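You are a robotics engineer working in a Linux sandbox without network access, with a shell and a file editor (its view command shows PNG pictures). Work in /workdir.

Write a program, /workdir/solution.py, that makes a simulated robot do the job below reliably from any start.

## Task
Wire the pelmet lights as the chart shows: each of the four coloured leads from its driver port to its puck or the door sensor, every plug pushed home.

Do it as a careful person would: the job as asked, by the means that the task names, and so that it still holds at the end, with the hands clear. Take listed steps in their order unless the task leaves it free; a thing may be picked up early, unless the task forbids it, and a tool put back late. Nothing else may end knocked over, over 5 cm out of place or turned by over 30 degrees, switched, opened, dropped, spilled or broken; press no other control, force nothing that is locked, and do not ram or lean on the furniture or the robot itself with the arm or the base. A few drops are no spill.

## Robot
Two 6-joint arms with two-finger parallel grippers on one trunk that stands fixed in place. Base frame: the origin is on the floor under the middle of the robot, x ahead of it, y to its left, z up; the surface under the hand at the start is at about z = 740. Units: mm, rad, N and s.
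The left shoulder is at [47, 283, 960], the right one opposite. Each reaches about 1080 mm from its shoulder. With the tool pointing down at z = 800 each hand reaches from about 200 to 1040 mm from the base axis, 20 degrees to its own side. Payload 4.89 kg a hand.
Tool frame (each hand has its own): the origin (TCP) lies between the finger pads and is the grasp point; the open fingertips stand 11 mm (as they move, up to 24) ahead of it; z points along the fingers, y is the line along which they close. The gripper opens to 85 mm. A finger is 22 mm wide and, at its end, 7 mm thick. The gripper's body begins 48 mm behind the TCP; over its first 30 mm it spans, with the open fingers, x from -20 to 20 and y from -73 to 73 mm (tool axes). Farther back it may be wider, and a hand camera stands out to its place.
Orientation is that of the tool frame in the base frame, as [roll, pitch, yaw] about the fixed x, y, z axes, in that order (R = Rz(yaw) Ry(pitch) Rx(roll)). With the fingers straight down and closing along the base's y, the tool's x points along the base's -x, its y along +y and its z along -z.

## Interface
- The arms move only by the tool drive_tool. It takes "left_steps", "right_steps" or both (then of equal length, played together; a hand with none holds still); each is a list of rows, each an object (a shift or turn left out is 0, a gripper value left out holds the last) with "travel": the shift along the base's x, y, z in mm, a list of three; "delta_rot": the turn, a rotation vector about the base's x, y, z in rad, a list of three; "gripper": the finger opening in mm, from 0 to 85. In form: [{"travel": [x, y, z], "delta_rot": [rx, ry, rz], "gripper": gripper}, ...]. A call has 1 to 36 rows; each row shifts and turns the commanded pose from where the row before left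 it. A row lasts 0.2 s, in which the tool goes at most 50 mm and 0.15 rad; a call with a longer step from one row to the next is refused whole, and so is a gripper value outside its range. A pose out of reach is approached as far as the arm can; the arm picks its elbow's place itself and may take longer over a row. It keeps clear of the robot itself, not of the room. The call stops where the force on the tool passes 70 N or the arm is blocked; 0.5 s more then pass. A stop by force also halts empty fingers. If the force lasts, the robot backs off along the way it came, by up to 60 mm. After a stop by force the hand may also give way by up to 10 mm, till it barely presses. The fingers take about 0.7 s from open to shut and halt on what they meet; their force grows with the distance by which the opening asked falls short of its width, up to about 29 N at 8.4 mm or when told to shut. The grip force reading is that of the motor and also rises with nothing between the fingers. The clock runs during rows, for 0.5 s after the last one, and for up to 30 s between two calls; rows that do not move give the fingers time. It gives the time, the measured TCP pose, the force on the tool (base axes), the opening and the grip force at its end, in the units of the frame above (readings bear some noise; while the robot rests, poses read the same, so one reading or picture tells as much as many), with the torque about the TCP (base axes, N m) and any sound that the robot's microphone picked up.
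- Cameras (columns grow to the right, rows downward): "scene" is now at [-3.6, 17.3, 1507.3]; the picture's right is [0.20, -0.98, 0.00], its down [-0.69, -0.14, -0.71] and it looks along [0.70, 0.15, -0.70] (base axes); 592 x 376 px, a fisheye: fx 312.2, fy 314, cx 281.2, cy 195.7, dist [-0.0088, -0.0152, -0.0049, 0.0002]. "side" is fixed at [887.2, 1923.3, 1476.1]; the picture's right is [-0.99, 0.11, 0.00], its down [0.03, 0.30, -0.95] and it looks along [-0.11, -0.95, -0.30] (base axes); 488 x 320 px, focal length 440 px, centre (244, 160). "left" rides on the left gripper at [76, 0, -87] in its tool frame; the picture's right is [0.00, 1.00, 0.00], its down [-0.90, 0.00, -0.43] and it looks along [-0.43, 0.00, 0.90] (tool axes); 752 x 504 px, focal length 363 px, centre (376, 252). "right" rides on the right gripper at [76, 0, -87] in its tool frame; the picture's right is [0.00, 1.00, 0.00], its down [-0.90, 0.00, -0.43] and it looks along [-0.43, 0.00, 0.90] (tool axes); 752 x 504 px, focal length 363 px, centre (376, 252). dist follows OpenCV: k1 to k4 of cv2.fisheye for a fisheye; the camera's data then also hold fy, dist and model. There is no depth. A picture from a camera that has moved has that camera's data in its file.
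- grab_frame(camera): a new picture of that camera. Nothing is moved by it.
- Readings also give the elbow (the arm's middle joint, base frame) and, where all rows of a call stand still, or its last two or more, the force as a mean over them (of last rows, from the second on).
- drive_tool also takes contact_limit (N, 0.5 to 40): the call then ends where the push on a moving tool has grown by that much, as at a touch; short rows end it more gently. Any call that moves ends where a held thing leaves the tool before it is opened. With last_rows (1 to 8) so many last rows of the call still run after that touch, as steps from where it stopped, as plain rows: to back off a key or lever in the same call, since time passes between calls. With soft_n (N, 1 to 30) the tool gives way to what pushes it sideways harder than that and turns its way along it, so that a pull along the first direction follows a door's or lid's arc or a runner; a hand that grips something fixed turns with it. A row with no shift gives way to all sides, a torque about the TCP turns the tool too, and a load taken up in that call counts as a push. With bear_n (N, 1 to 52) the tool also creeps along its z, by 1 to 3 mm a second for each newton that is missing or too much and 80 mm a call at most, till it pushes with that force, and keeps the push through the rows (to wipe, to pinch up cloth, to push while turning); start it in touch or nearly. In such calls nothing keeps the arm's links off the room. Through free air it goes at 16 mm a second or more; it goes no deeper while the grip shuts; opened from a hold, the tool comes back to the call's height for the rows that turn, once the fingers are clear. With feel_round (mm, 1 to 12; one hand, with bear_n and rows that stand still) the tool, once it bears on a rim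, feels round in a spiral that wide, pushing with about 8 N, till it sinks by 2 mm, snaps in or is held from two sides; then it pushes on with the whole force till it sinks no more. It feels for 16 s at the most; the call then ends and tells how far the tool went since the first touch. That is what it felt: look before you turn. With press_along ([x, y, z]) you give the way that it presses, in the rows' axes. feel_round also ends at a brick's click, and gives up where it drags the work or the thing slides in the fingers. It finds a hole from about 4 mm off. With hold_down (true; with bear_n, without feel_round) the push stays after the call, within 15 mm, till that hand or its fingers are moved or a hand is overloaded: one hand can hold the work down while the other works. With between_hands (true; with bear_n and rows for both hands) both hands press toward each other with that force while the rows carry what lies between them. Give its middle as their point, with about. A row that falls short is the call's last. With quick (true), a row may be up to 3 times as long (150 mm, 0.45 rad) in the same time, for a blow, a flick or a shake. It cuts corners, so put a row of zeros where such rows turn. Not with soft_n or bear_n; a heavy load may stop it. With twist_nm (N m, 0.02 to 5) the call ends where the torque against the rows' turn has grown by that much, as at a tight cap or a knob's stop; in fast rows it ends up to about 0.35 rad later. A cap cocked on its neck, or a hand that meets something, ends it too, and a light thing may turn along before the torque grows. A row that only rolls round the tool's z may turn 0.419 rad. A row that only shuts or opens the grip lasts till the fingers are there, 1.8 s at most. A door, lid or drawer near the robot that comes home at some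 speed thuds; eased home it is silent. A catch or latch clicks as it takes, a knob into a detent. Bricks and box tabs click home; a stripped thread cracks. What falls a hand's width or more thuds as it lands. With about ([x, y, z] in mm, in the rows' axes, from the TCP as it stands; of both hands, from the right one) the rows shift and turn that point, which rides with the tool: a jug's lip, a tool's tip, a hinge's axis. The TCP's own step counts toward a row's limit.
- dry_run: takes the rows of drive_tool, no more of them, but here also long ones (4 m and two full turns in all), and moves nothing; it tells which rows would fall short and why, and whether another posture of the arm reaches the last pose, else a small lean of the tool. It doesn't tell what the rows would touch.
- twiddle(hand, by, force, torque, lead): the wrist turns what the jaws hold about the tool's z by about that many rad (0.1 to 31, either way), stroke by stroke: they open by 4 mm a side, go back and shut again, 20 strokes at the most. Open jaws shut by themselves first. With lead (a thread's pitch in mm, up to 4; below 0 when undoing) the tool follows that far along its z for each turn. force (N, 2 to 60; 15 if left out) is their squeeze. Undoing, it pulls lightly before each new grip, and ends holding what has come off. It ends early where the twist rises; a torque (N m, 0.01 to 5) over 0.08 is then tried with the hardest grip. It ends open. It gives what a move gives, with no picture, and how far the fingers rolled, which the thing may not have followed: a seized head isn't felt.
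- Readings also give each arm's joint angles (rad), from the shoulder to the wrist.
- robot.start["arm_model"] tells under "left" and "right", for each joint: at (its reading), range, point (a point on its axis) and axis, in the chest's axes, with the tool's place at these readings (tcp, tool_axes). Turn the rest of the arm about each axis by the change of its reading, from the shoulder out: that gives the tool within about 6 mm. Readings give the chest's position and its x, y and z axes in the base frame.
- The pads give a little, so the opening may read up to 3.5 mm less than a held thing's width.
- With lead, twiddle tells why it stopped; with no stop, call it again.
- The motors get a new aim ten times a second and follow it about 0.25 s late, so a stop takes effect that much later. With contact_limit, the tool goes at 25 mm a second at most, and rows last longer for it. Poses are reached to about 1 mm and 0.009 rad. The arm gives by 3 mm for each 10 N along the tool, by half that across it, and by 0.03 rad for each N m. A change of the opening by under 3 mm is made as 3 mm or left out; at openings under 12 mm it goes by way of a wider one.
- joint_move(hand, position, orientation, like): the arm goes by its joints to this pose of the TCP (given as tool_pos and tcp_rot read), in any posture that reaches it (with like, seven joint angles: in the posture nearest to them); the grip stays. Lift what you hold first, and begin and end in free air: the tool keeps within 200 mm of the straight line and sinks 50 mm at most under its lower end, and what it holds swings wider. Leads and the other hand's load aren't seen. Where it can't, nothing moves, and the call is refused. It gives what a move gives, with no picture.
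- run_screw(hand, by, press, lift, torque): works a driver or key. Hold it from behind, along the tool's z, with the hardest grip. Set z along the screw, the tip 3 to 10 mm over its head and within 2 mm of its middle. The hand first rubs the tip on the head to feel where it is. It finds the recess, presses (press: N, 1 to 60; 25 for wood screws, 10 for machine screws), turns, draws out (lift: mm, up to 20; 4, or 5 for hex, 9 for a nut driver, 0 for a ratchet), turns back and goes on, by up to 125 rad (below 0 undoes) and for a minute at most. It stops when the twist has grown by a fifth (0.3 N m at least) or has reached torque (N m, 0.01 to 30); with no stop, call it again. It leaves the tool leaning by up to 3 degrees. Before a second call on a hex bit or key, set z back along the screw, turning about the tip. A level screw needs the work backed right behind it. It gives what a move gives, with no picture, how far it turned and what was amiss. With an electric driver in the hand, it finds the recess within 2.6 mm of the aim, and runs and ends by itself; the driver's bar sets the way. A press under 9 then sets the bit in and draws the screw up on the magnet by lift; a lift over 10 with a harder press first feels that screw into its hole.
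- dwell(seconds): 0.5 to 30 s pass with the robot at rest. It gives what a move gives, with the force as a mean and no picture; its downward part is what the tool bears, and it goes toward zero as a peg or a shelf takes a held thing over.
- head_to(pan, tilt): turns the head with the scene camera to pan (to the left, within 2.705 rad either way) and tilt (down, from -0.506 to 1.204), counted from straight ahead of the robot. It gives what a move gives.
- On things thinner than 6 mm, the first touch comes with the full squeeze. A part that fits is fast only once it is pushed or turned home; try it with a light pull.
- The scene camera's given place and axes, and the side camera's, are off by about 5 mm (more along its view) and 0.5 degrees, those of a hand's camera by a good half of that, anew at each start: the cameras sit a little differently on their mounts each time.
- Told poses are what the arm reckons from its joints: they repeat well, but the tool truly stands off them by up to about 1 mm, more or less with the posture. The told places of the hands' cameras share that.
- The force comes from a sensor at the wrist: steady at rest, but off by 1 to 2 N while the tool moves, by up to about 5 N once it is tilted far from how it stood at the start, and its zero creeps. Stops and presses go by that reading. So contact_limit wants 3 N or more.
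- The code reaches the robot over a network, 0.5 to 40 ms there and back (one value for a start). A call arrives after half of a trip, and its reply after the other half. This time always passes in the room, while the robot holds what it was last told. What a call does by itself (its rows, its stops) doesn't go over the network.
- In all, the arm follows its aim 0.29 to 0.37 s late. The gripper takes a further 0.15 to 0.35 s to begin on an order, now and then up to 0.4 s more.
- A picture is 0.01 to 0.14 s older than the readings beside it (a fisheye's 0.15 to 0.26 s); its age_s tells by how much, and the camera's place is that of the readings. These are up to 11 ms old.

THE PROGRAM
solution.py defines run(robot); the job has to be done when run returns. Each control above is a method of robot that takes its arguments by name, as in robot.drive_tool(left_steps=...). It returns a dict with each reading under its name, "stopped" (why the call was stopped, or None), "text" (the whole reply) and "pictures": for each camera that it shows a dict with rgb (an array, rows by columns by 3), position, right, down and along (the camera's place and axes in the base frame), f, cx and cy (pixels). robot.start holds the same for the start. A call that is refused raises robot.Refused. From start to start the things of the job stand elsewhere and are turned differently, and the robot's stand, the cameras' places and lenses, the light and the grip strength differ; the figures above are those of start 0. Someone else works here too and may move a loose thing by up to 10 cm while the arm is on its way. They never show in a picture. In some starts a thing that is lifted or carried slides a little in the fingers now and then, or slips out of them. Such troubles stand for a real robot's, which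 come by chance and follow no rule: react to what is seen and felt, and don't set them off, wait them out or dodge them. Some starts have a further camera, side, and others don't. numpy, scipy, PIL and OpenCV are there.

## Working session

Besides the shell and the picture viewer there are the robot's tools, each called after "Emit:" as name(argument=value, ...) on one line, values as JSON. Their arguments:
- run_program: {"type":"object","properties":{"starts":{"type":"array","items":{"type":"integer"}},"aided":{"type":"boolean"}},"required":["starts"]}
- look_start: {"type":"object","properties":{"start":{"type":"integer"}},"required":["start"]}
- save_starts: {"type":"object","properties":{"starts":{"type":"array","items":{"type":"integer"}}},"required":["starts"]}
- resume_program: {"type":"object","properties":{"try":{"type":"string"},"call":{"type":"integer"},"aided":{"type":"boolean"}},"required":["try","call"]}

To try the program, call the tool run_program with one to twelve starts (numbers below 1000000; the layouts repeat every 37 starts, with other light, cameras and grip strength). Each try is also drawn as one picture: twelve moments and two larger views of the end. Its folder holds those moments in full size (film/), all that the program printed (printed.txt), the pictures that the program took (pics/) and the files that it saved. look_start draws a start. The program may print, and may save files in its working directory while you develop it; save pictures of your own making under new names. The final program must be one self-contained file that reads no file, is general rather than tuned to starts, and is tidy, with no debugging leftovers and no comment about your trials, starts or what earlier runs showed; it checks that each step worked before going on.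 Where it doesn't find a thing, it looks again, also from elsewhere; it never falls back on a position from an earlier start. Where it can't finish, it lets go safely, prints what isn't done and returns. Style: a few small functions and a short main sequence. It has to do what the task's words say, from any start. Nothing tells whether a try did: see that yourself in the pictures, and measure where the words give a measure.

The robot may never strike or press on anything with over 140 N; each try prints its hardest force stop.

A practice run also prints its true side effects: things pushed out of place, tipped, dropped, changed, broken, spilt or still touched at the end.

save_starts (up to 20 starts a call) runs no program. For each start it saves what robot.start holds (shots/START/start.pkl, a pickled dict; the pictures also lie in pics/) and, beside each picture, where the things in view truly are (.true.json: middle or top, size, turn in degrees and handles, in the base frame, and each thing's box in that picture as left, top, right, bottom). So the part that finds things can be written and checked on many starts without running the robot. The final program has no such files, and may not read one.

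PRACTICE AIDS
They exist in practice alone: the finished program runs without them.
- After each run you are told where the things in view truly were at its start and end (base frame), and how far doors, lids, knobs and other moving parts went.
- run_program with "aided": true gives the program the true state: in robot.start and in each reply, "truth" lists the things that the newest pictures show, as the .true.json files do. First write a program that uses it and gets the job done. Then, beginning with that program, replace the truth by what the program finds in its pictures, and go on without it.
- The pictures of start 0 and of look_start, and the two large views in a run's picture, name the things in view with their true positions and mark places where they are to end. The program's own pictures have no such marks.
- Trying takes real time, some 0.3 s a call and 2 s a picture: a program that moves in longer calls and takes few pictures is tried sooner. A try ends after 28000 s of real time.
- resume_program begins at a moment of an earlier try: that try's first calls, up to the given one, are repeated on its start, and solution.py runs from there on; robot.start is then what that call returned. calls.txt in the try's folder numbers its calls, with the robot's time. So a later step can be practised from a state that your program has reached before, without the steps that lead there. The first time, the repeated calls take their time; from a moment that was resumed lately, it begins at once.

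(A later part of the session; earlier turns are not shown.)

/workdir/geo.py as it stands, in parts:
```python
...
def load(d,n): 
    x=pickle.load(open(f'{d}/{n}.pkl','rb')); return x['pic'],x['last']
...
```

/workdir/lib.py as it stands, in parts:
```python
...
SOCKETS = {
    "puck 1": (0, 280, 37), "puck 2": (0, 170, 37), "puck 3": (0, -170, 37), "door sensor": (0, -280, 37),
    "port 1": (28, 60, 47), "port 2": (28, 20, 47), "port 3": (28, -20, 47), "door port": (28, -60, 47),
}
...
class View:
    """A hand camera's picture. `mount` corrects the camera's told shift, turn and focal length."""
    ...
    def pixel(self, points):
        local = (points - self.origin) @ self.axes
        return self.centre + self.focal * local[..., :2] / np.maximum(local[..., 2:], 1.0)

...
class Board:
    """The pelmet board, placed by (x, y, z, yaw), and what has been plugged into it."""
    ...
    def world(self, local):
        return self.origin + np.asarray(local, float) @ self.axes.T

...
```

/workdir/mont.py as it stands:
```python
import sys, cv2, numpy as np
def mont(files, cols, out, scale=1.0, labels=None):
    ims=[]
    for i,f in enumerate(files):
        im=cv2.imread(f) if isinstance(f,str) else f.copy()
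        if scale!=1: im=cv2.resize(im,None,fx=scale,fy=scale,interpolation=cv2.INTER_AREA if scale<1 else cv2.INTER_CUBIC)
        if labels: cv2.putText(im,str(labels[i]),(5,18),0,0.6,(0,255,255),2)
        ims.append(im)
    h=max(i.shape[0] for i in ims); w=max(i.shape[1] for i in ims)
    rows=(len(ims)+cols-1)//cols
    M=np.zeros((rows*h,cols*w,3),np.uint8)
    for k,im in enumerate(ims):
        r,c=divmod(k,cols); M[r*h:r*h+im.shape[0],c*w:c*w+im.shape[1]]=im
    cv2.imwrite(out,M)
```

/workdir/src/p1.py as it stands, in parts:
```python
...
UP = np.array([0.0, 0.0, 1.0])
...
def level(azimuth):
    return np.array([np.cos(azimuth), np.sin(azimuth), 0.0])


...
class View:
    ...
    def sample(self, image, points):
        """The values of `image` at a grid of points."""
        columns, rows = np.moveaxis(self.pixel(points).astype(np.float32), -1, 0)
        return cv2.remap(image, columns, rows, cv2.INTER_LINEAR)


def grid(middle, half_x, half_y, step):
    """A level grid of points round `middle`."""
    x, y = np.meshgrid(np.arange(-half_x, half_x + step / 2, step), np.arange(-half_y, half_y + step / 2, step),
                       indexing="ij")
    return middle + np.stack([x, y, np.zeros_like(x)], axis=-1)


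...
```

Emit:
run_program(starts=[38,39,40,43,49,50,53,54,61,66,70,72], aided=true)

```text
start 38: the program ran to its end; ended at 55 s after 38 calls; force stops 0; side effects: none; picture: runs/012_start38/film.png
truly, at the start (base frame, mm): blue lighting lead middle [643.0, -238.0, 743.0]; blue lead plug middle [588.0, -82.0, 746.0], turned 18.0 degrees; blue lead plug middle [691.0, -398.0, 746.0], turned -162.0 degrees; green lighting lead middle [660.0, 209.0, 743.0]; green lead plug middle [674.0, 43.0, 746.0], turned -174.0 degrees; green lead plug middle [637.0, 373.0, 746.0], turned 6.0 degrees; black lighting lead middle [607.0, 117.0, 743.0]; black lead plug middle [653.0, -43.0, 746.0], turned -163.0 degrees; black lead plug middle [554.0, 274.0, 746.0], turned 17.0 degrees; red lighting lead middle [675.0, -315.0, 747.0]; red lead plug middle [672.0, -146.0, 746.0], turned -1.0 degrees; red lead plug middle [668.0, -483.0, 746.0], turned 179.0 degrees
truly, at the end (base frame, mm): blue lighting lead middle [643.0, -238.0, 743.0]; blue lead plug middle [588.0, -82.0, 746.0], turned 18.0 degrees; blue lead plug middle [691.0, -398.0, 746.0], turned -162.0 degrees; green lighting lead middle [660.0, 209.0, 743.0]; green lead plug middle [674.0, 43.0, 746.0], turned -174.0 degrees; green lead plug middle [637.0, 373.0, 746.0], turned 6.0 degrees; black lighting lead middle [607.0, 117.0, 743.0]; black lead plug middle [653.0, -43.0, 746.0], turned -163.0 degrees; black lead plug middle [554.0, 274.0, 746.0], turned 17.0 degrees; red lighting lead middle [675.0, -315.0, 747.0]; red lead plug middle [672.0, -146.0, 746.0], turned -1.0 degrees; red lead plug middle [668.0, -483.0, 746.0], turned 179.0 degrees
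board [724.3  -59.58 740.09] 0.0019 [26, 28] [array([ 2.34,  1.76,  5.37, -1.51,  2.81,  2.46,  0.6 ]), array([ 1.58, -1.28,  5.79,  2.43,  4.86, -1.76, -1.86])]
[ 704.5   210.5  1007.4     3.14    0.25]
[ 611.6   209.5  1007.8     3.14   -0.09]
[ 706.5  -329.7  1007.7     3.14    0.25]
[ 610.8  -329.4  1007.8     3.14   -0.1 ]

start 39: the program ran to its end; ended at 53 s after 38 calls; force stops 0; side effects: none; picture: runs/012_start39/film.png
truly, at the start (base frame, mm): blue lighting lead middle [733.0, -220.0, 743.0]; blue lead plug middle [745.0, -54.0, 746.0], turned -2.0 degrees; blue lead plug middle [727.0, -386.0, 746.0], turned 177.0 degrees; green lighting lead middle [722.0, 157.0, 743.0]; green lead plug middle [707.0, -9.0, 746.0], turned 176.0 degrees; green lead plug middle [729.0, 322.0, 746.0], turned -4.0 degrees; black lighting lead middle [617.0, 57.0, 743.0]; black lead plug middle [612.0, -109.0, 746.0], turned 180.0 degrees; black lead plug middle [614.0, 223.0, 746.0], turned 0.0 degrees; red lighting lead middle [686.0, -254.0, 743.0]; red lead plug middle [712.0, -87.0, 746.0], turned -10.0 degrees; red lead plug middle [653.0, -419.0, 746.0], turned 170.0 degrees
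truly, at the end (base frame, mm): blue lighting lead middle [733.0, -220.0, 743.0]; blue lead plug middle [745.0, -54.0, 746.0], turned -2.0 degrees; blue lead plug middle [727.0, -386.0, 746.0], turned 177.0 degrees; green lighting lead middle [722.0, 157.0, 743.0]; green lead plug middle [707.0, -9.0, 746.0], turned 176.0 degrees; green lead plug middle [729.0, 322.0, 746.0], turned -4.0 degrees; black lighting lead middle [617.0, 57.0, 743.0]; black lead plug middle [612.0, -109.0, 746.0], turned 180.0 degrees; black lead plug middle [614.0, 223.0, 746.0], turned 0.0 degrees; red lighting lead middle [686.0, -254.0, 743.0]; red lead plug middle [712.0, -87.0, 746.0], turned -10.0 degrees; red lead plug middle [653.0, -419.0, 746.0], turned 170.0 degrees
board [774.23 -60.38 740.23] -0.0016 [28, 29] [array([-0.42,  0.81,  2.2 ,  6.19,  4.28,  3.98,  0.42]), array([ 0.31,  2.44,  1.7 , -0.46, -2.85, -4.57, -0.9 ])]
[ 755.5   209.4  1006.4     3.14    0.25]
[ 661.6   210.   1008.3     3.14   -0.1 ]
[ 755.6  -330.6  1007.7     3.14    0.26]
[ 660.   -331.   1008.4     3.14   -0.1 ]

start 40: the program ran to its end; ended at 55 s after 38 calls; force stops 0; side effects: none; picture: runs/012_start40/film.png
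truly, at the start (base frame, mm): blue lighting lead middle [594.0, -242.0, 743.0]; blue lead plug middle [569.0, -77.0, 746.0], turned 7.0 degrees; blue lead plug middle [611.0, -407.0, 746.0], turned -173.0 degrees; green lighting lead middle [643.0, 262.0, 743.0]; green lead plug middle [651.0, 96.0, 746.0], turned -176.0 degrees; green lead plug middle [627.0, 427.0, 746.0], turned 4.0 degrees; black lighting lead middle [687.0, 126.0, 744.0]; black lead plug middle [692.0, -41.0, 746.0], turned 0.0 degrees; black lead plug middle [693.0, 291.0, 746.0], turned 179.0 degrees; red lighting lead middle [686.0, -290.0, 743.0]; red lead plug middle [679.0, -121.0, 746.0], turned 1.0 degrees; red lead plug middle [686.0, -458.0, 746.0], turned -179.0 degrees
truly, at the end (base frame, mm): blue lighting lead middle [594.0, -242.0, 743.0]; blue lead plug middle [569.0, -77.0, 746.0], turned 7.0 degrees; blue lead plug middle [611.0, -407.0, 746.0], turned -173.0 degrees; green lighting lead middle [643.0, 262.0, 743.0]; green lead plug middle [651.0, 96.0, 746.0], turned -176.0 degrees; green lead plug middle [627.0, 427.0, 746.0], turned 4.0 degrees; black lighting lead middle [687.0, 126.0, 744.0]; black lead plug middle [692.0, -41.0, 746.0], turned 0.0 degrees; black lead plug middle [693.0, 291.0, 746.0], turned 179.0 degrees; red lighting lead middle [686.0, -290.0, 743.0]; red lead plug middle [679.0, -121.0, 746.0], turned 1.0 degrees; red lead plug middle [686.0, -458.0, 746.0], turned -179.0 degrees
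board [725.02 -10.78 741.02] -0.0021 [27, 29] [array([-1.69, -2.38, -0.08, -9.54, -4.78,  2.55,  0.66]), array([ 0.74, -0.89, -2.91, -3.78,  4.41, -8.91, -0.07])]
[ 707.2   258.9  1007.9     3.14    0.25]
[ 613.    258.6  1009.8     3.14   -0.1 ]
[ 705.7  -281.   1007.8     3.14    0.25]
[ 610.5  -280.8  1009.      3.14   -0.1 ]

start 43: the program ran to its end; ended at 57 s after 38 calls; force stops 0; side effects: none; picture: runs/012_start43/film.png
truly, at the start (base frame, mm): blue lighting lead middle [786.0, -379.0, 743.0]; blue lead plug middle [781.0, -212.0, 746.0], turned 3.0 degrees; blue lead plug middle [797.0, -544.0, 746.0], turned -177.0 degrees; green lighting lead middle [762.0, 163.0, 746.0]; green lead plug middle [788.0, -2.0, 746.0], turned 4.0 degrees; green lead plug middle [734.0, 327.0, 746.0], turned -167.0 degrees; black lighting lead middle [747.0, 124.0, 743.0]; black lead plug middle [716.0, -40.0, 746.0], turned 172.0 degrees; black lead plug middle [765.0, 289.0, 746.0], turned -5.0 degrees; red lighting lead middle [734.0, -363.0, 743.0]; red lead plug middle [707.0, -196.0, 746.0], turned 8.0 degrees; red lead plug middle [752.0, -530.0, 746.0], turned -172.0 degrees
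truly, at the end (base frame, mm): blue lighting lead middle [786.0, -379.0, 743.0]; blue lead plug middle [781.0, -212.0, 746.0], turned 3.0 degrees; blue lead plug middle [797.0, -544.0, 746.0], turned -177.0 degrees; green lighting lead middle [762.0, 163.0, 746.0]; green lead plug middle [788.0, -2.0, 746.0], turned 4.0 degrees; green lead plug middle [734.0, 327.0, 746.0], turned -167.0 degrees; black lighting lead middle [747.0, 124.0, 743.0]; black lead plug middle [716.0, -40.0, 746.0], turned 172.0 degrees; black lead plug middle [765.0, 289.0, 746.0], turned -5.0 degrees; red lighting lead middle [734.0, -363.0, 743.0]; red lead plug middle [707.0, -196.0, 746.0], turned 8.0 degrees; red lead plug middle [752.0, -530.0, 746.0], turned -172.0 degrees
board [ 823.94 -110.52  740.14] -0.0032 [27, 29] [array([ 0.7 , -0.01,  5.6 ,  2.59,  2.12,  0.57,  0.02]), array([ 1.18,  3.18,  0.67,  0.89, -5.33, -3.99,  0.9 ])]
[ 793.2   159.5  1009.6     3.14    0.2 ]
[ 710.2   160.7  1008.      3.14   -0.1 ]
[ 804.4  -380.5  1007.3     3.14    0.26]
[ 710.1  -380.2  1007.9     3.14   -0.1 ]

start 49: the program ran to its end; ended at 59 s after 38 calls; force stops 0; side effects: none; picture: runs/012_start49/film.png
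truly, at the start (base frame, mm): blue lighting lead middle [768.0, -359.0, 743.0]; blue lead plug middle [712.0, -202.0, 746.0], turned 18.0 degrees; green lighting lead middle [813.0, 216.0, 743.0]; green lead plug middle [818.0, 49.0, 746.0], turned 179.0 degrees; green lead plug middle [799.0, 381.0, 746.0], turned 3.0 degrees; black lighting lead middle [810.0, 146.0, 744.0]; black lead plug middle [767.0, -17.0, 746.0], turned 169.0 degrees; black lead plug middle [834.0, 310.0, 746.0], turned -7.0 degrees; red lighting lead middle [836.0, -262.0, 743.0]; red lead plug middle [829.0, -93.0, 746.0], turned 2.0 degrees; red lead plug middle [839.0, -430.0, 746.0], turned -178.0 degrees
truly, at the end (base frame, mm): blue lighting lead middle [768.0, -359.0, 743.0]; blue lead plug middle [712.0, -202.0, 746.0], turned 18.0 degrees; blue lead plug middle [815.0, -518.0, 746.0], turned -162.0 degrees; green lighting lead middle [813.0, 216.0, 743.0]; green lead plug middle [818.0, 49.0, 746.0], turned 179.0 degrees; green lead plug middle [799.0, 381.0, 746.0], turned 3.0 degrees; black lighting lead middle [810.0, 146.0, 744.0]; black lead plug middle [767.0, -17.0, 746.0], turned 169.0 degrees; black lead plug middle [834.0, 310.0, 746.0], turned -7.0 degrees; red lighting lead middle [836.0, -262.0, 743.0]; red lead plug middle [829.0, -93.0, 746.0], turned 2.0 degrees; red lead plug middle [839.0, -430.0, 746.0], turned -178.0 degrees
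board [874.04 -60.29 739.71] -0.0012 [28, 29] [array([-0.54,  0.14,  1.83, -3.35, -1.75,  9.71,  0.11]), array([-0.59,  1.61, -0.1 ,  0.85,  1.98, -1.71, -1.29])]
[ 829.3   209.9  1009.9     3.14    0.15]
[ 760.    210.1  1007.8     3.14   -0.1 ]
[ 840.5  -329.6  1008.2     3.14    0.2 ]
[ 760.3  -330.9  1008.2     3.14   -0.1 ]

start 50: the program ran to its end; ended at 62 s after 42 calls; force stops 0; side effects: none; picture: runs/012_start50/film.png
truly, at the start (base frame, mm): blue lighting lead middle [752.0, -256.0, 743.0]; blue lead plug middle [788.0, -94.0, 746.0], turned -14.0 degrees; blue lead plug middle [709.0, -417.0, 746.0], turned 166.0 degrees; green lighting lead middle [749.0, 258.0, 744.0]; green lead plug middle [753.0, 93.0, 746.0], turned 3.0 degrees; green lead plug middle [740.0, 423.0, 746.0], turned -178.0 degrees; black lighting lead middle [705.0, 340.0, 745.0]; black lead plug middle [721.0, 178.0, 746.0], turned -178.0 degrees; black lead plug middle [678.0, 501.0, 746.0], turned 6.0 degrees; red lighting lead middle [773.0, -189.0, 748.0]; red lead plug middle [789.0, -21.0, 746.0], turned -6.0 degrees; red lead plug middle [752.0, -356.0, 746.0], turned 174.0 degrees
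truly, at the end (base frame, mm): blue lighting lead middle [752.0, -256.0, 743.0]; blue lead plug middle [788.0, -94.0, 746.0], turned -14.0 degrees; blue lead plug middle [709.0, -417.0, 746.0], turned 166.0 degrees; green lighting lead middle [749.0, 258.0, 744.0]; green lead plug middle [753.0, 93.0, 746.0], turned 3.0 degrees; green lead plug middle [740.0, 423.0, 746.0], turned -178.0 degrees; black lighting lead middle [705.0, 340.0, 745.0]; black lead plug middle [721.0, 178.0, 746.0], turned -178.0 degrees; black lead plug middle [678.0, 501.0, 746.0], turned 6.0 degrees; red lighting lead middle [773.0, -189.0, 748.0]; red lead plug middle [789.0, -21.0, 746.0], turned -6.0 degrees; red lead plug middle [752.0, -356.0, 746.0], turned 174.0 degrees
board [824.17  39.31 739.34] -0.0029 [27, 29] [array([ 1.4 , -0.21,  3.85,  0.57,  1.33,  5.34,  1.49]), array([ 0.01,  2.68, -1.91,  0.91,  2.87,  0.31, -1.6 ])]
[ 806.3   309.4  1006.1     3.14    0.25]
[ 712.4   308.5  1008.      3.14   -0.09]
[ 804.   -229.8  1005.9     3.15    0.25]
[ 709.7  -231.1  1008.1     3.13   -0.1 ]

start 53: the program ran to its end; ended at 53 s after 38 calls; force stops 0; side effects: none; picture: runs/012_start53/film.png
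truly, at the start (base frame, mm): blue lighting lead middle [698.0, -269.0, 743.0]; blue lead plug middle [681.0, -103.0, 746.0], turned 4.0 degrees; blue lead plug middle [706.0, -435.0, 746.0], turned -176.0 degrees; green lighting lead middle [699.0, 223.0, 743.0]; green lead plug middle [677.0, 57.0, 746.0], turned 174.0 degrees; green lead plug middle [712.0, 388.0, 746.0], turned -6.0 degrees; black lighting lead middle [629.0, 215.0, 743.0]; black lead plug middle [637.0, 49.0, 746.0], turned -176.0 degrees; black lead plug middle [613.0, 380.0, 746.0], turned 4.0 degrees; red lighting lead middle [715.0, -161.0, 743.0]; red lead plug middle [722.0, 8.0, 746.0], turned -3.0 degrees; red lead plug middle [694.0, -328.0, 746.0], turned -45.0 degrees
truly, at the end (base frame, mm): blue lighting lead middle [698.0, -269.0, 743.0]; blue lead plug middle [681.0, -103.0, 746.0], turned 4.0 degrees; blue lead plug middle [706.0, -435.0, 746.0], turned -176.0 degrees; green lighting lead middle [699.0, 223.0, 743.0]; green lead plug middle [677.0, 57.0, 746.0], turned 174.0 degrees; green lead plug middle [712.0, 388.0, 746.0], turned -6.0 degrees; black lighting lead middle [629.0, 215.0, 743.0]; black lead plug middle [637.0, 49.0, 746.0], turned -176.0 degrees; black lead plug middle [613.0, 380.0, 746.0], turned 4.0 degrees; red lighting lead middle [715.0, -161.0, 743.0]; red lead plug middle [722.0, 8.0, 746.0], turned -3.0 degrees; red lead plug middle [694.0, -328.0, 746.0], turned -45.0 degrees
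board [774.66  40.26 740.46] 0.0046 [28, 29] [array([-0.4 , -0.51, -2.58, -2.54,  1.37,  2.13,  0.69]), array([-0.15, -1.09,  0.14, -1.25,  6.64, -9.9 ,  0.73])]
[ 754.4   310.1  1006.6     3.14    0.25]
[ 659.5   309.8  1008.7     3.15   -0.1 ]
[ 757.7  -229.1  1007.8     3.15    0.25]
[ 662.1  -231.   1008.7     3.15   -0.1 ]

start 54: the program ran to its end; ended at 60 s after 42 calls; force stops 0; side effects: none; picture: runs/012_start54/film.png
truly, at the start (base frame, mm): blue lighting lead middle [771.0, -332.0, 743.0]; blue lead plug middle [730.0, -171.0, 746.0], turned 13.0 degrees; blue lead plug middle [805.0, -495.0, 746.0], turned -167.0 degrees; green lighting lead middle [664.0, 138.0, 744.0]; green lead plug middle [652.0, -28.0, 746.0], turned 178.0 degrees; green lead plug middle [672.0, 304.0, 746.0], turned -13.0 degrees; black lighting lead middle [681.0, 248.0, 743.0]; black lead plug middle [704.0, 83.0, 746.0], turned -172.0 degrees; black lead plug middle [651.0, 411.0, 746.0], turned 8.0 degrees; red lighting lead middle [727.0, -264.0, 744.0]; red lead plug middle [746.0, -97.0, 746.0], turned 164.0 degrees; red lead plug middle [660.0, -423.0, 746.0], turned 165.0 degrees
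truly, at the end (base frame, mm): blue lighting lead middle [771.0, -332.0, 743.0]; blue lead plug middle [730.0, -171.0, 746.0], turned 13.0 degrees; blue lead plug middle [805.0, -495.0, 746.0], turned -167.0 degrees; green lighting lead middle [664.0, 138.0, 744.0]; green lead plug middle [652.0, -28.0, 746.0], turned 178.0 degrees; green lead plug middle [672.0, 304.0, 746.0], turned -13.0 degrees; black lighting lead middle [681.0, 248.0, 743.0]; black lead plug middle [704.0, 83.0, 746.0], turned -172.0 degrees; black lead plug middle [651.0, 411.0, 746.0], turned 8.0 degrees; red lighting lead middle [727.0, -264.0, 744.0]; red lead plug middle [746.0, -97.0, 746.0], turned 164.0 degrees; red lead plug middle [660.0, -423.0, 746.0], turned 165.0 degrees
board [824.04  -9.84 740.71] 0.0042 [27, 27] [array([ 0.02, -2.65, -3.02,  5.38,  1.78, -0.54, -0.06]), array([ -0.9 ,   1.07,  -2.26,  -0.43,   4.4 , -11.06,  -1.69])]
[ 805.    260.   1007.2     3.14    0.26]
[ 709.1   260.   1009.2     3.15   -0.1 ]
[ 807.   -279.5  1008.      3.14    0.25]
[ 711.8  -281.2  1008.8     3.14   -0.1 ]

start 61: the program ran to its end; ended at 52 s after 38 calls; force stops 0; side effects: none; picture: runs/012_start61/film.png
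truly, at the start (base frame, mm): blue lighting lead middle [698.0, -225.0, 744.0]; blue lead plug middle [643.0, -70.0, 746.0], turned -160.0 degrees; blue lead plug middle [746.0, -382.0, 746.0], turned 17.0 degrees; green lighting lead middle [736.0, 249.0, 743.0]; green lead plug middle [740.0, 82.0, 746.0], turned -180.0 degrees; green lead plug middle [738.0, 415.0, 746.0], turned 0.0 degrees; black lighting lead middle [653.0, 174.0, 743.0]; black lead plug middle [652.0, 7.0, 746.0], turned -179.0 degrees; black lead plug middle [646.0, 339.0, 746.0], turned 1.0 degrees; red lighting lead middle [674.0, -263.0, 744.0]; red lead plug middle [691.0, -100.0, 747.0], turned -30.0 degrees; red lead plug middle [657.0, -427.0, 746.0], turned -180.0 degrees; lighting chart middle [1000.0, -99.0, 873.0], turned -85.0 degrees
truly, at the end (base frame, mm): blue lighting lead middle [698.0, -225.0, 744.0]; blue lead plug middle [643.0, -70.0, 746.0], turned -160.0 degrees; blue lead plug middle [746.0, -382.0, 746.0], turned 17.0 degrees; green lighting lead middle [736.0, 249.0, 743.0]; green lead plug middle [740.0, 82.0, 746.0], turned -180.0 degrees; green lead plug middle [738.0, 415.0, 746.0], turned 0.0 degrees; black lighting lead middle [653.0, 174.0, 743.0]; black lead plug middle [652.0, 7.0, 746.0], turned -179.0 degrees; black lead plug middle [646.0, 339.0, 746.0], turned 1.0 degrees; red lighting lead middle [674.0, -263.0, 744.0]; red lead plug middle [691.0, -100.0, 747.0], turned -30.0 degrees; red lead plug middle [657.0, -427.0, 746.0], turned -180.0 degrees; lighting chart middle [1000.0, -99.0, 873.0], turned -85.0 degrees
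board [775.15  -9.8  740.25] 0.0026 [28, 29] [array([-0.42, -0.32, -3.77, -4.96,  3.07, -1.45,  0.17]), array([-1.21,  0.46,  0.11, -0.97,  3.02, -5.53,  0.61])]
[ 756.    260.   1007.      3.14    0.25]
[ 660.1   260.1  1008.8     3.15   -0.1 ]
[ 756.6  -279.1  1007.3     3.15    0.25]
[ 662.2  -280.6  1008.9     3.15   -0.11]

start 66: the program ran to its end; ended at 55 s after 38 calls; force stops 0; side effects: none; picture: runs/012_start66/film.png
truly, at the start (base frame, mm): blue lighting lead middle [584.0, -231.0, 743.0]; blue lead plug middle [569.0, -65.0, 746.0], turned 4.0 degrees; blue lead plug middle [590.0, -397.0, 746.0], turned -176.0 degrees; green lighting lead middle [652.0, 171.0, 743.0]; green lead plug middle [629.0, 6.0, 746.0], turned 174.0 degrees; green lead plug middle [659.0, 337.0, 746.0], turned -5.0 degrees; black lighting lead middle [639.0, 253.0, 744.0]; black lead plug middle [638.0, 86.0, 746.0], turned 176.0 degrees; black lead plug middle [662.0, 418.0, 746.0], turned -4.0 degrees; red lighting lead middle [698.0, -358.0, 743.0]; red lead plug middle [677.0, -190.0, 746.0], turned 10.0 degrees; red lead plug middle [732.0, -523.0, 746.0], turned -171.0 degrees
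truly, at the end (base frame, mm): blue lighting lead middle [584.0, -231.0, 743.0]; blue lead plug middle [569.0, -65.0, 746.0], turned 4.0 degrees; blue lead plug middle [590.0, -397.0, 746.0], turned -176.0 degrees; green lighting lead middle [652.0, 171.0, 743.0]; green lead plug middle [629.0, 6.0, 746.0], turned 174.0 degrees; green lead plug middle [659.0, 337.0, 746.0], turned -5.0 degrees; black lighting lead middle [639.0, 253.0, 744.0]; black lead plug middle [638.0, 86.0, 746.0], turned 176.0 degrees; black lead plug middle [662.0, 418.0, 746.0], turned -4.0 degrees; red lighting lead middle [698.0, -358.0, 743.0]; red lead plug middle [677.0, -190.0, 746.0], turned 10.0 degrees; red lead plug middle [732.0, -523.0, 746.0], turned -171.0 degrees
board [725.17 -59.96 740.2 ] 0.0032 [28, 29] [array([-1.2 , -0.19, -1.16, -5.42, -3.44, -2.  ,  1.4 ]), array([  0.93,  -2.24,   7.4 ,  -3.29,   3.75, -11.38,   1.98])]
[ 704.5   209.8  1007.      3.14    0.25]
[ 611.2   210.6  1008.7     3.14   -0.1 ]
[ 706.9  -329.9  1006.6     3.14    0.25]
[ 613.2  -330.5  1008.5     3.15   -0.1 ]

start 70: the program ran to its end; ended at 58 s after 38 calls; force stops 0; side effects: none; picture: runs/012_start70/film.png
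truly, at the start (base frame, mm): blue lighting lead middle [756.0, -122.0, 743.0]; blue lead plug middle [768.0, 43.0, 746.0], turned -2.0 degrees; blue lead plug middle [751.0, -289.0, 746.0], turned 177.0 degrees; green lighting lead middle [824.0, 288.0, 743.0]; green lead plug middle [830.0, 121.0, 746.0], turned -177.0 degrees; black lighting lead middle [761.0, 296.0, 743.0]; black lead plug middle [781.0, 130.0, 746.0], turned -172.0 degrees; black lead plug middle [734.0, 460.0, 746.0], turned 8.0 degrees; red lighting lead middle [758.0, -48.0, 746.0]; red lead plug middle [746.0, 121.0, 746.0], turned 3.0 degrees; red lead plug middle [766.0, -216.0, 746.0], turned -177.0 degrees
truly, at the end (base frame, mm): blue lighting lead middle [756.0, -122.0, 743.0]; blue lead plug middle [768.0, 43.0, 746.0], turned -2.0 degrees; blue lead plug middle [751.0, -289.0, 746.0], turned 177.0 degrees; green lighting lead middle [824.0, 288.0, 743.0]; green lead plug middle [830.0, 121.0, 746.0], turned -177.0 degrees; green lead plug middle [811.0, 453.0, 746.0], turned 3.0 degrees; black lighting lead middle [761.0, 296.0, 743.0]; black lead plug middle [781.0, 130.0, 746.0], turned -172.0 degrees; black lead plug middle [734.0, 460.0, 746.0], turned 8.0 degrees; red lighting lead middle [758.0, -48.0, 746.0]; red lead plug middle [746.0, 121.0, 746.0], turned 3.0 degrees; red lead plug middle [766.0, -216.0, 746.0], turned -177.0 degrees
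board [874.52  89.25 739.98] -0.0041 [29, 29] [array([ 1.4 ,  1.38,  0.5 , -3.51, -4.65,  7.61, -0.06]), array([ 3.15, -0.77, -1.5 ,  1.05, -1.78,  1.05,  0.28])]
[ 843.4   358.9  1008.4     3.13    0.2 ]
[ 762.2   360.2  1008.4     3.14   -0.11]
[ 827.3  -180.8  1010.9     3.14    0.15]
[ 760.   -181.   1008.      3.14   -0.1 ]

start 72: the program ran to its end; ended at 54 s after 38 calls; force stops 0; side effects: none; picture: runs/012_start72/film.png
truly, at the start (base frame, mm): blue lighting lead middle [668.0, -348.0, 743.0]; blue lead plug middle [660.0, -182.0, 746.0], turned 1.0 degrees; blue lead plug middle [669.0, -515.0, 746.0], turned -178.0 degrees; green lighting lead middle [715.0, 193.0, 744.0]; green lead plug middle [743.0, 29.0, 746.0], turned 12.0 degrees; green lead plug middle [678.0, 355.0, 746.0], turned -169.0 degrees; black lighting lead middle [720.0, 140.0, 743.0]; black lead plug middle [681.0, -22.0, 746.0], turned 168.0 degrees; black lead plug middle [746.0, 305.0, 746.0], turned -12.0 degrees; red lighting lead middle [710.0, -272.0, 743.0]; red lead plug middle [708.0, -103.0, 746.0], turned -1.0 degrees; red lead plug middle [705.0, -440.0, 746.0], turned 180.0 degrees
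truly, at the end (base frame, mm): blue lighting lead middle [668.0, -348.0, 743.0]; blue lead plug middle [660.0, -182.0, 746.0], turned 1.0 degrees; blue lead plug middle [669.0, -515.0, 746.0], turned -178.0 degrees; green lighting lead middle [715.0, 193.0, 744.0]; green lead plug middle [743.0, 29.0, 746.0], turned 12.0 degrees; green lead plug middle [678.0, 355.0, 746.0], turned -169.0 degrees; black lighting lead middle [720.0, 140.0, 743.0]; black lead plug middle [681.0, -22.0, 746.0], turned 168.0 degrees; black lead plug middle [746.0, 305.0, 746.0], turned -12.0 degrees; red lighting lead middle [710.0, -272.0, 743.0]; red lead plug middle [708.0, -103.0, 746.0], turned -1.0 degrees; red lead plug middle [705.0, -440.0, 746.0], turned 180.0 degrees
board [774.61 -58.95 740.07] 0.0045 [28, 29] [array([-1.6 , -0.16,  1.29,  2.58,  3.18, -3.2 ,  3.92]), array([  0.18,   3.06,   4.54,  -0.54,  -4.  , -11.71,   0.55])]
[ 754.1   210.3  1006.7     3.14    0.25]
[ 659.9   211.   1007.7     3.14   -0.1 ]
[ 756.7  -328.7  1007.6     3.14    0.25]
[ 662.2  -329.4  1008.1     3.15   -0.1 ]
```

```bash
cd /workdir; cat > calan.py <<'E'
from lib import *
import pickle,sys,glob
np.set_printoptions(precision=2,suppress=True,linewidth=200)
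names=list(SOCKETS); lay=np.array([SOCKETS[n] for n in names],float)
spread = np.tile([3, 3, 3, 0.006, 0.006, 0.006, 0.005], 2)
O=[];R=[]
for f in sorted(glob.glob('runs/01[12]_start*/survey.pkl')):
    d=pickle.load(open(f,'rb'))
    S=[[({**p,'rgb':None},n,x) for p,n,x in s] for s in d['sight']]
    def err(g,free):
        b=Board(g[:4]); m=(g[4:18]*spread).reshape(2,7); off=g[18:].reshape(8,3)*free
        return np.concatenate([View(p,mm).pixel(b.world(lay[names.index(n)]+off[names.index(n)]))-x for mm,s in zip(m,S) for p,n,x in s]+[g[4:18]*.5,g[18:]*0.1])
    r=least_squares(err,np.r_[d['board'],np.zeros(14+24)],args=(1,),loss='soft_l1',x_scale='jac')
    b=Board(r.x[:4]); W=b.world(lay+r.x[18:].reshape(8,3)); o=np.array([round((b.origin[0]-25)/50)*50+25,round((b.origin[1]+10)/50)*50-10,740]); O.append(W-o)
    r0=least_squares(err,np.r_[d['board'],np.zeros(14+24)],args=(0,),loss='soft_l1',x_scale='jac')
    n=sum(map(len,S)); R.append((r.fun[:2*n].std(),r0.fun[:2*n].std()))
O=np.array(O); print(O.mean(0).T); print(O.std(0).T); print(np.array(R).T)
E
python3 calan.py
```

```text
[[  -1.2    -1.06   -0.96   -0.89   28.     28.04   28.02   28.01]
 [ 279.75  169.72 -170.06 -280.02   59.93   19.94  -20.04  -60.05]
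 [  37.03   37.03   37.02   37.09   47.01   46.99   46.99   46.88]]
[[0.88 0.57 0.84 1.25 0.46 0.48 0.53 0.61]
 [1.23 0.86 0.92 1.12 0.68 0.62 0.63 0.68]
 [0.77 0.45 0.61 0.77 0.49 0.45 0.46 0.51]]
[[0.34 0.35 0.35 0.45 0.39 0.42 0.27 0.2  0.35 0.3  0.27 0.33 0.23 0.28]
 [0.74 0.75 0.69 0.85 0.82 0.67 0.59 0.49 0.59 0.51 0.53 0.59 0.45 0.52]]
```

```bash
cd /workdir; sed -i 's/(28, \(-\?[26]0\), 47)/(29, \1, 47)/g' src/p1.py; cat src/p1.py src/p2.py > lib.py; cat > colan.py <<'E'
from lib import *
from mont import mont
import pickle,sys,glob,json
np.set_printoptions(precision=2,suppress=True,linewidth=200)
ims=[];C={}
for f in sorted(glob.glob('runs/01[12]_start*/survey.pkl')):
    d=pickle.load(open(f,'rb')); b=Board(d['board']); st=int(f.split('start')[1].split('/')[0])%37
    T=[t for t in json.load(open(f'shots/{st}/pics/000_left.true.json'))['things']+json.load(open(f'shots/{st}/pics/000_right.true.json'))['things'] if 'plug' in t['name']]
    row=[]
    for k,(p,m) in enumerate(d['views']):
        v=View(p,m); G=grid(b.world((-60,260*(1 if k<2 else -1),6)),170,340,1.0)
        im=v.sample(v.rgb,G); row.append(im[::-1,::-1,::-1].copy())
        wood=np.median(im[30:130,200:480].reshape(-1,3),0)
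        if k in(0,2): print(st,wood,end=' ')
        for t in T:
            uv=v.pixel(np.array(t['centre']))
            if 30<uv[0]<720 and 10<uv[1]<300:
                c=np.median(v.sample(v.rgb,grid(np.array(t['centre']),3,8,1.)).reshape(-1,3),0); C.setdefault(t['name'],[]).append(np.log((c+8)/(wood+8)))
    print()
    if st in(3,12,13,25): ims+= [row[0],row[2]] if st!=25 else [row[1],row[3]]
for n,c in C.items():
    c=np.array(c); F=np.c_[c.mean(1),c[:,0]-c[:,1],c[:,2]-c[:,1]]; print(n,np.percentile(F,[0,10,50,90,100],axis=0).T)
mont(ims,2,'viz/a.png',1)
E
python3 colan.py
```

```text
0 [170. 137.  92.] 0 [185. 149. 102.] 
25 [169. 134.  89.] 25 [156. 124.  84.] 
1 [163. 129.  88.] 1 [119.  93.  63.] 
2 [164. 135.  94.] 2 [172. 129.  86.] 
3 [158. 130.  93.] 3 [151. 120.  83.] 
6 [183. 138.  90.] 6 [172. 136.  92.] 
12 [166. 141.  97.] 12 [189. 142.  95.] 
13 [192. 158. 114.] 13 [192. 155. 111.] 
16 [147. 119.  83.] 16 [170. 137.  95.] 
17 [161. 127.  85.] 17 [189. 153. 105.] 
24 [164. 132.  87.] 24 [173. 137.  90.] 
29 [174. 141.  93.] 29 [187. 145.  97.] 
33 [183. 151. 109.] 33 [160. 130.  94.] 
35 [176. 134.  89.] 35 [181. 141.  95.] 
green lead plug [[-0.74 -0.67 -0.52 -0.37 -0.24]
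 [-1.03 -0.96 -0.9  -0.83 -0.78]
 [-0.34 -0.29 -0.23 -0.18 -0.16]]
black lead plug [[-1.32 -1.09 -0.96 -0.77 -0.63]
 [-0.19 -0.17 -0.15 -0.13 -0.08]
 [ 0.21  0.29  0.31  0.33  0.35]]
blue lead plug [[-0.77 -0.57 -0.43 -0.37 -0.3 ]
 [-0.64 -0.61 -0.57 -0.52  0.12]
 [ 0.75  0.84  0.87  0.9   0.92]]
red lead plug [[-0.78 -0.72 -0.55 -0.47 -0.39]
 [ 0.7   0.78  0.87  0.94  1.01]
 [ 0.06  0.13  0.19  0.24  0.27]]
```

View /workdir/viz/a.png

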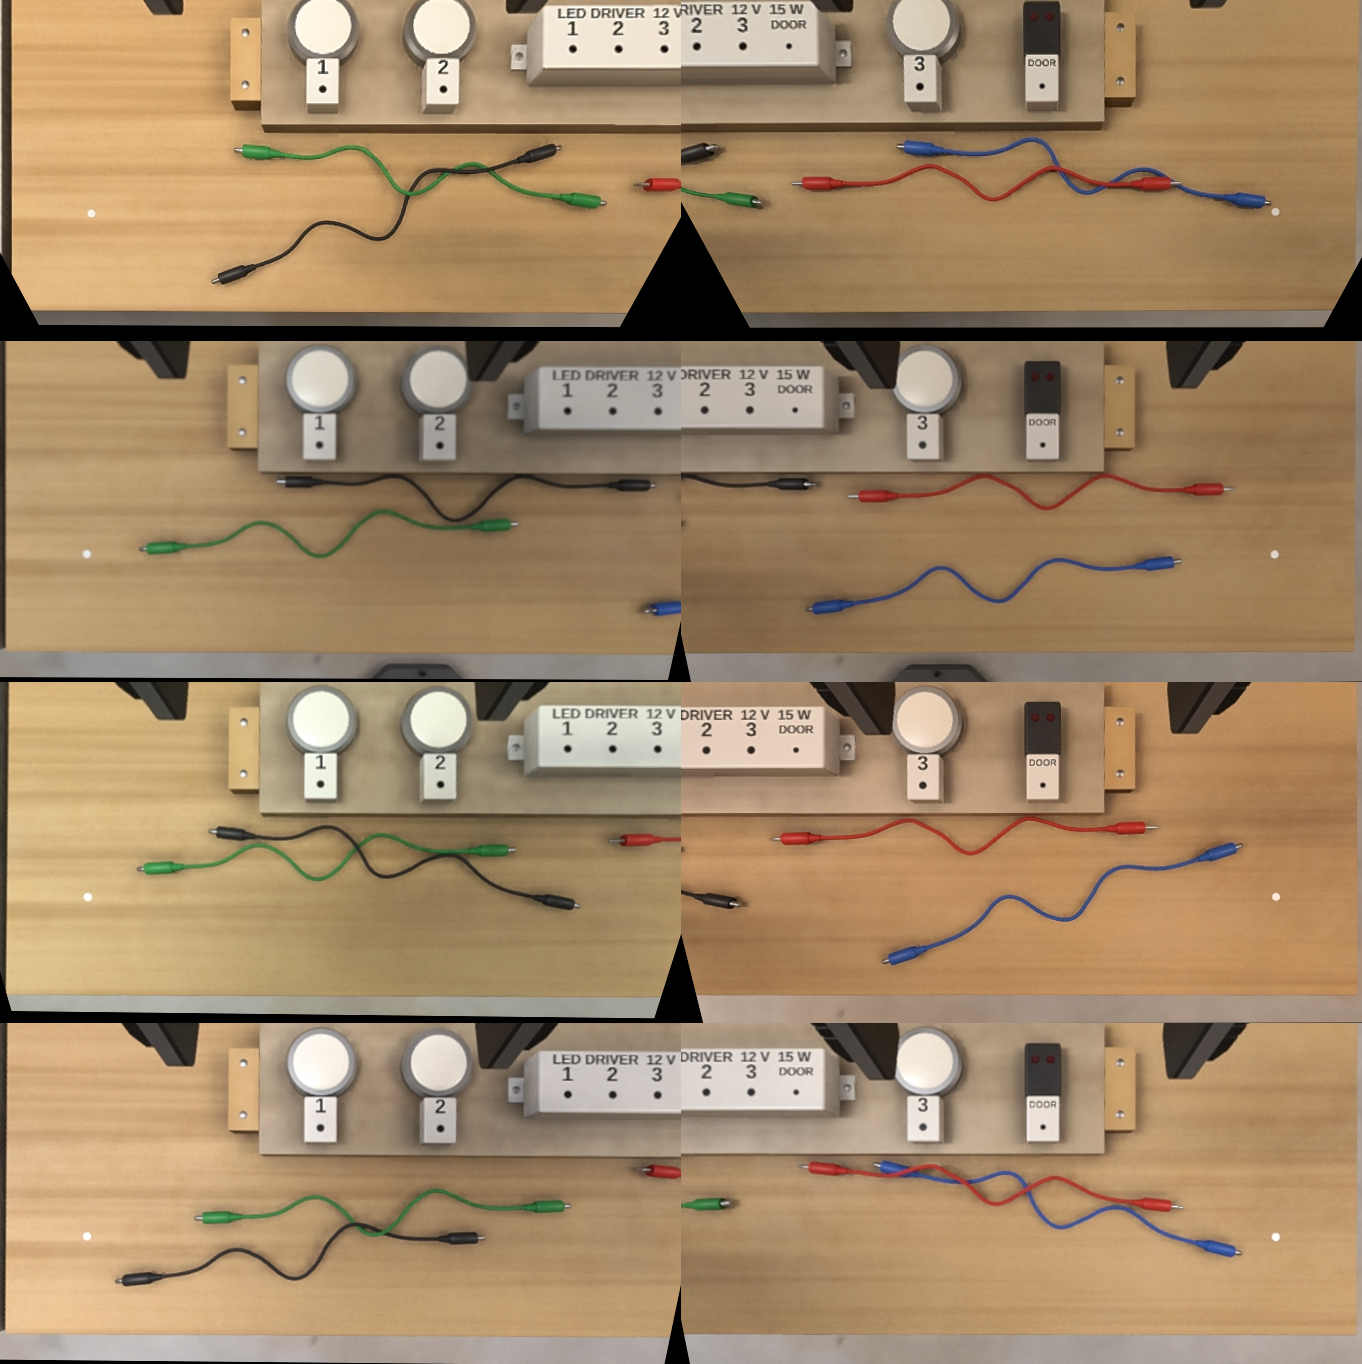

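```bash
cd /workdir; cat src/p1.py src/p2.py > lib.py; python3 -c "
from lib import *
import pickle
from mont import mont
d=pickle.load(open('runs/011_start0/survey.pkl','rb'))
ims=[]
for f,m,c,az in (('runs/005_start0/g1.pkl',0,(762,-3,746),-88),('runs/005_start0/r0.pkl',1,(743,-178,746),111),('runs/005_start0/r0.pkl',1,(693,-161,746),84)):
    v=View(pickle.load(open(f,'rb'))['pic'],d['mounts'][m]); a=level(np.radians(az)); s=np.cross(UP,a)
    G=np.array(c)+np.arange(-40,40,.1)[None,:,None]*a+np.arange(-10,10,.1)[:,None,None]*s
    im=v.sample(v.rgb,G)[...,::-1].copy()
    for k in range(0,800,50): cv2.line(im,(k,0),(k,25 if k%100 else 200),(255,255,255),1)
    for k in (40,160): cv2.line(im,(0,k),(800,k),(0,255,255),1)
    ims.append(im); print((np.array(c)-v.origin)@a/np.linalg.norm(np.array(c)-v.origin))
mont(ims,1,'viz/a.png')
"
```

```text
0.12259380040574967
-0.05824063904831909
-0.06394581003167625
```

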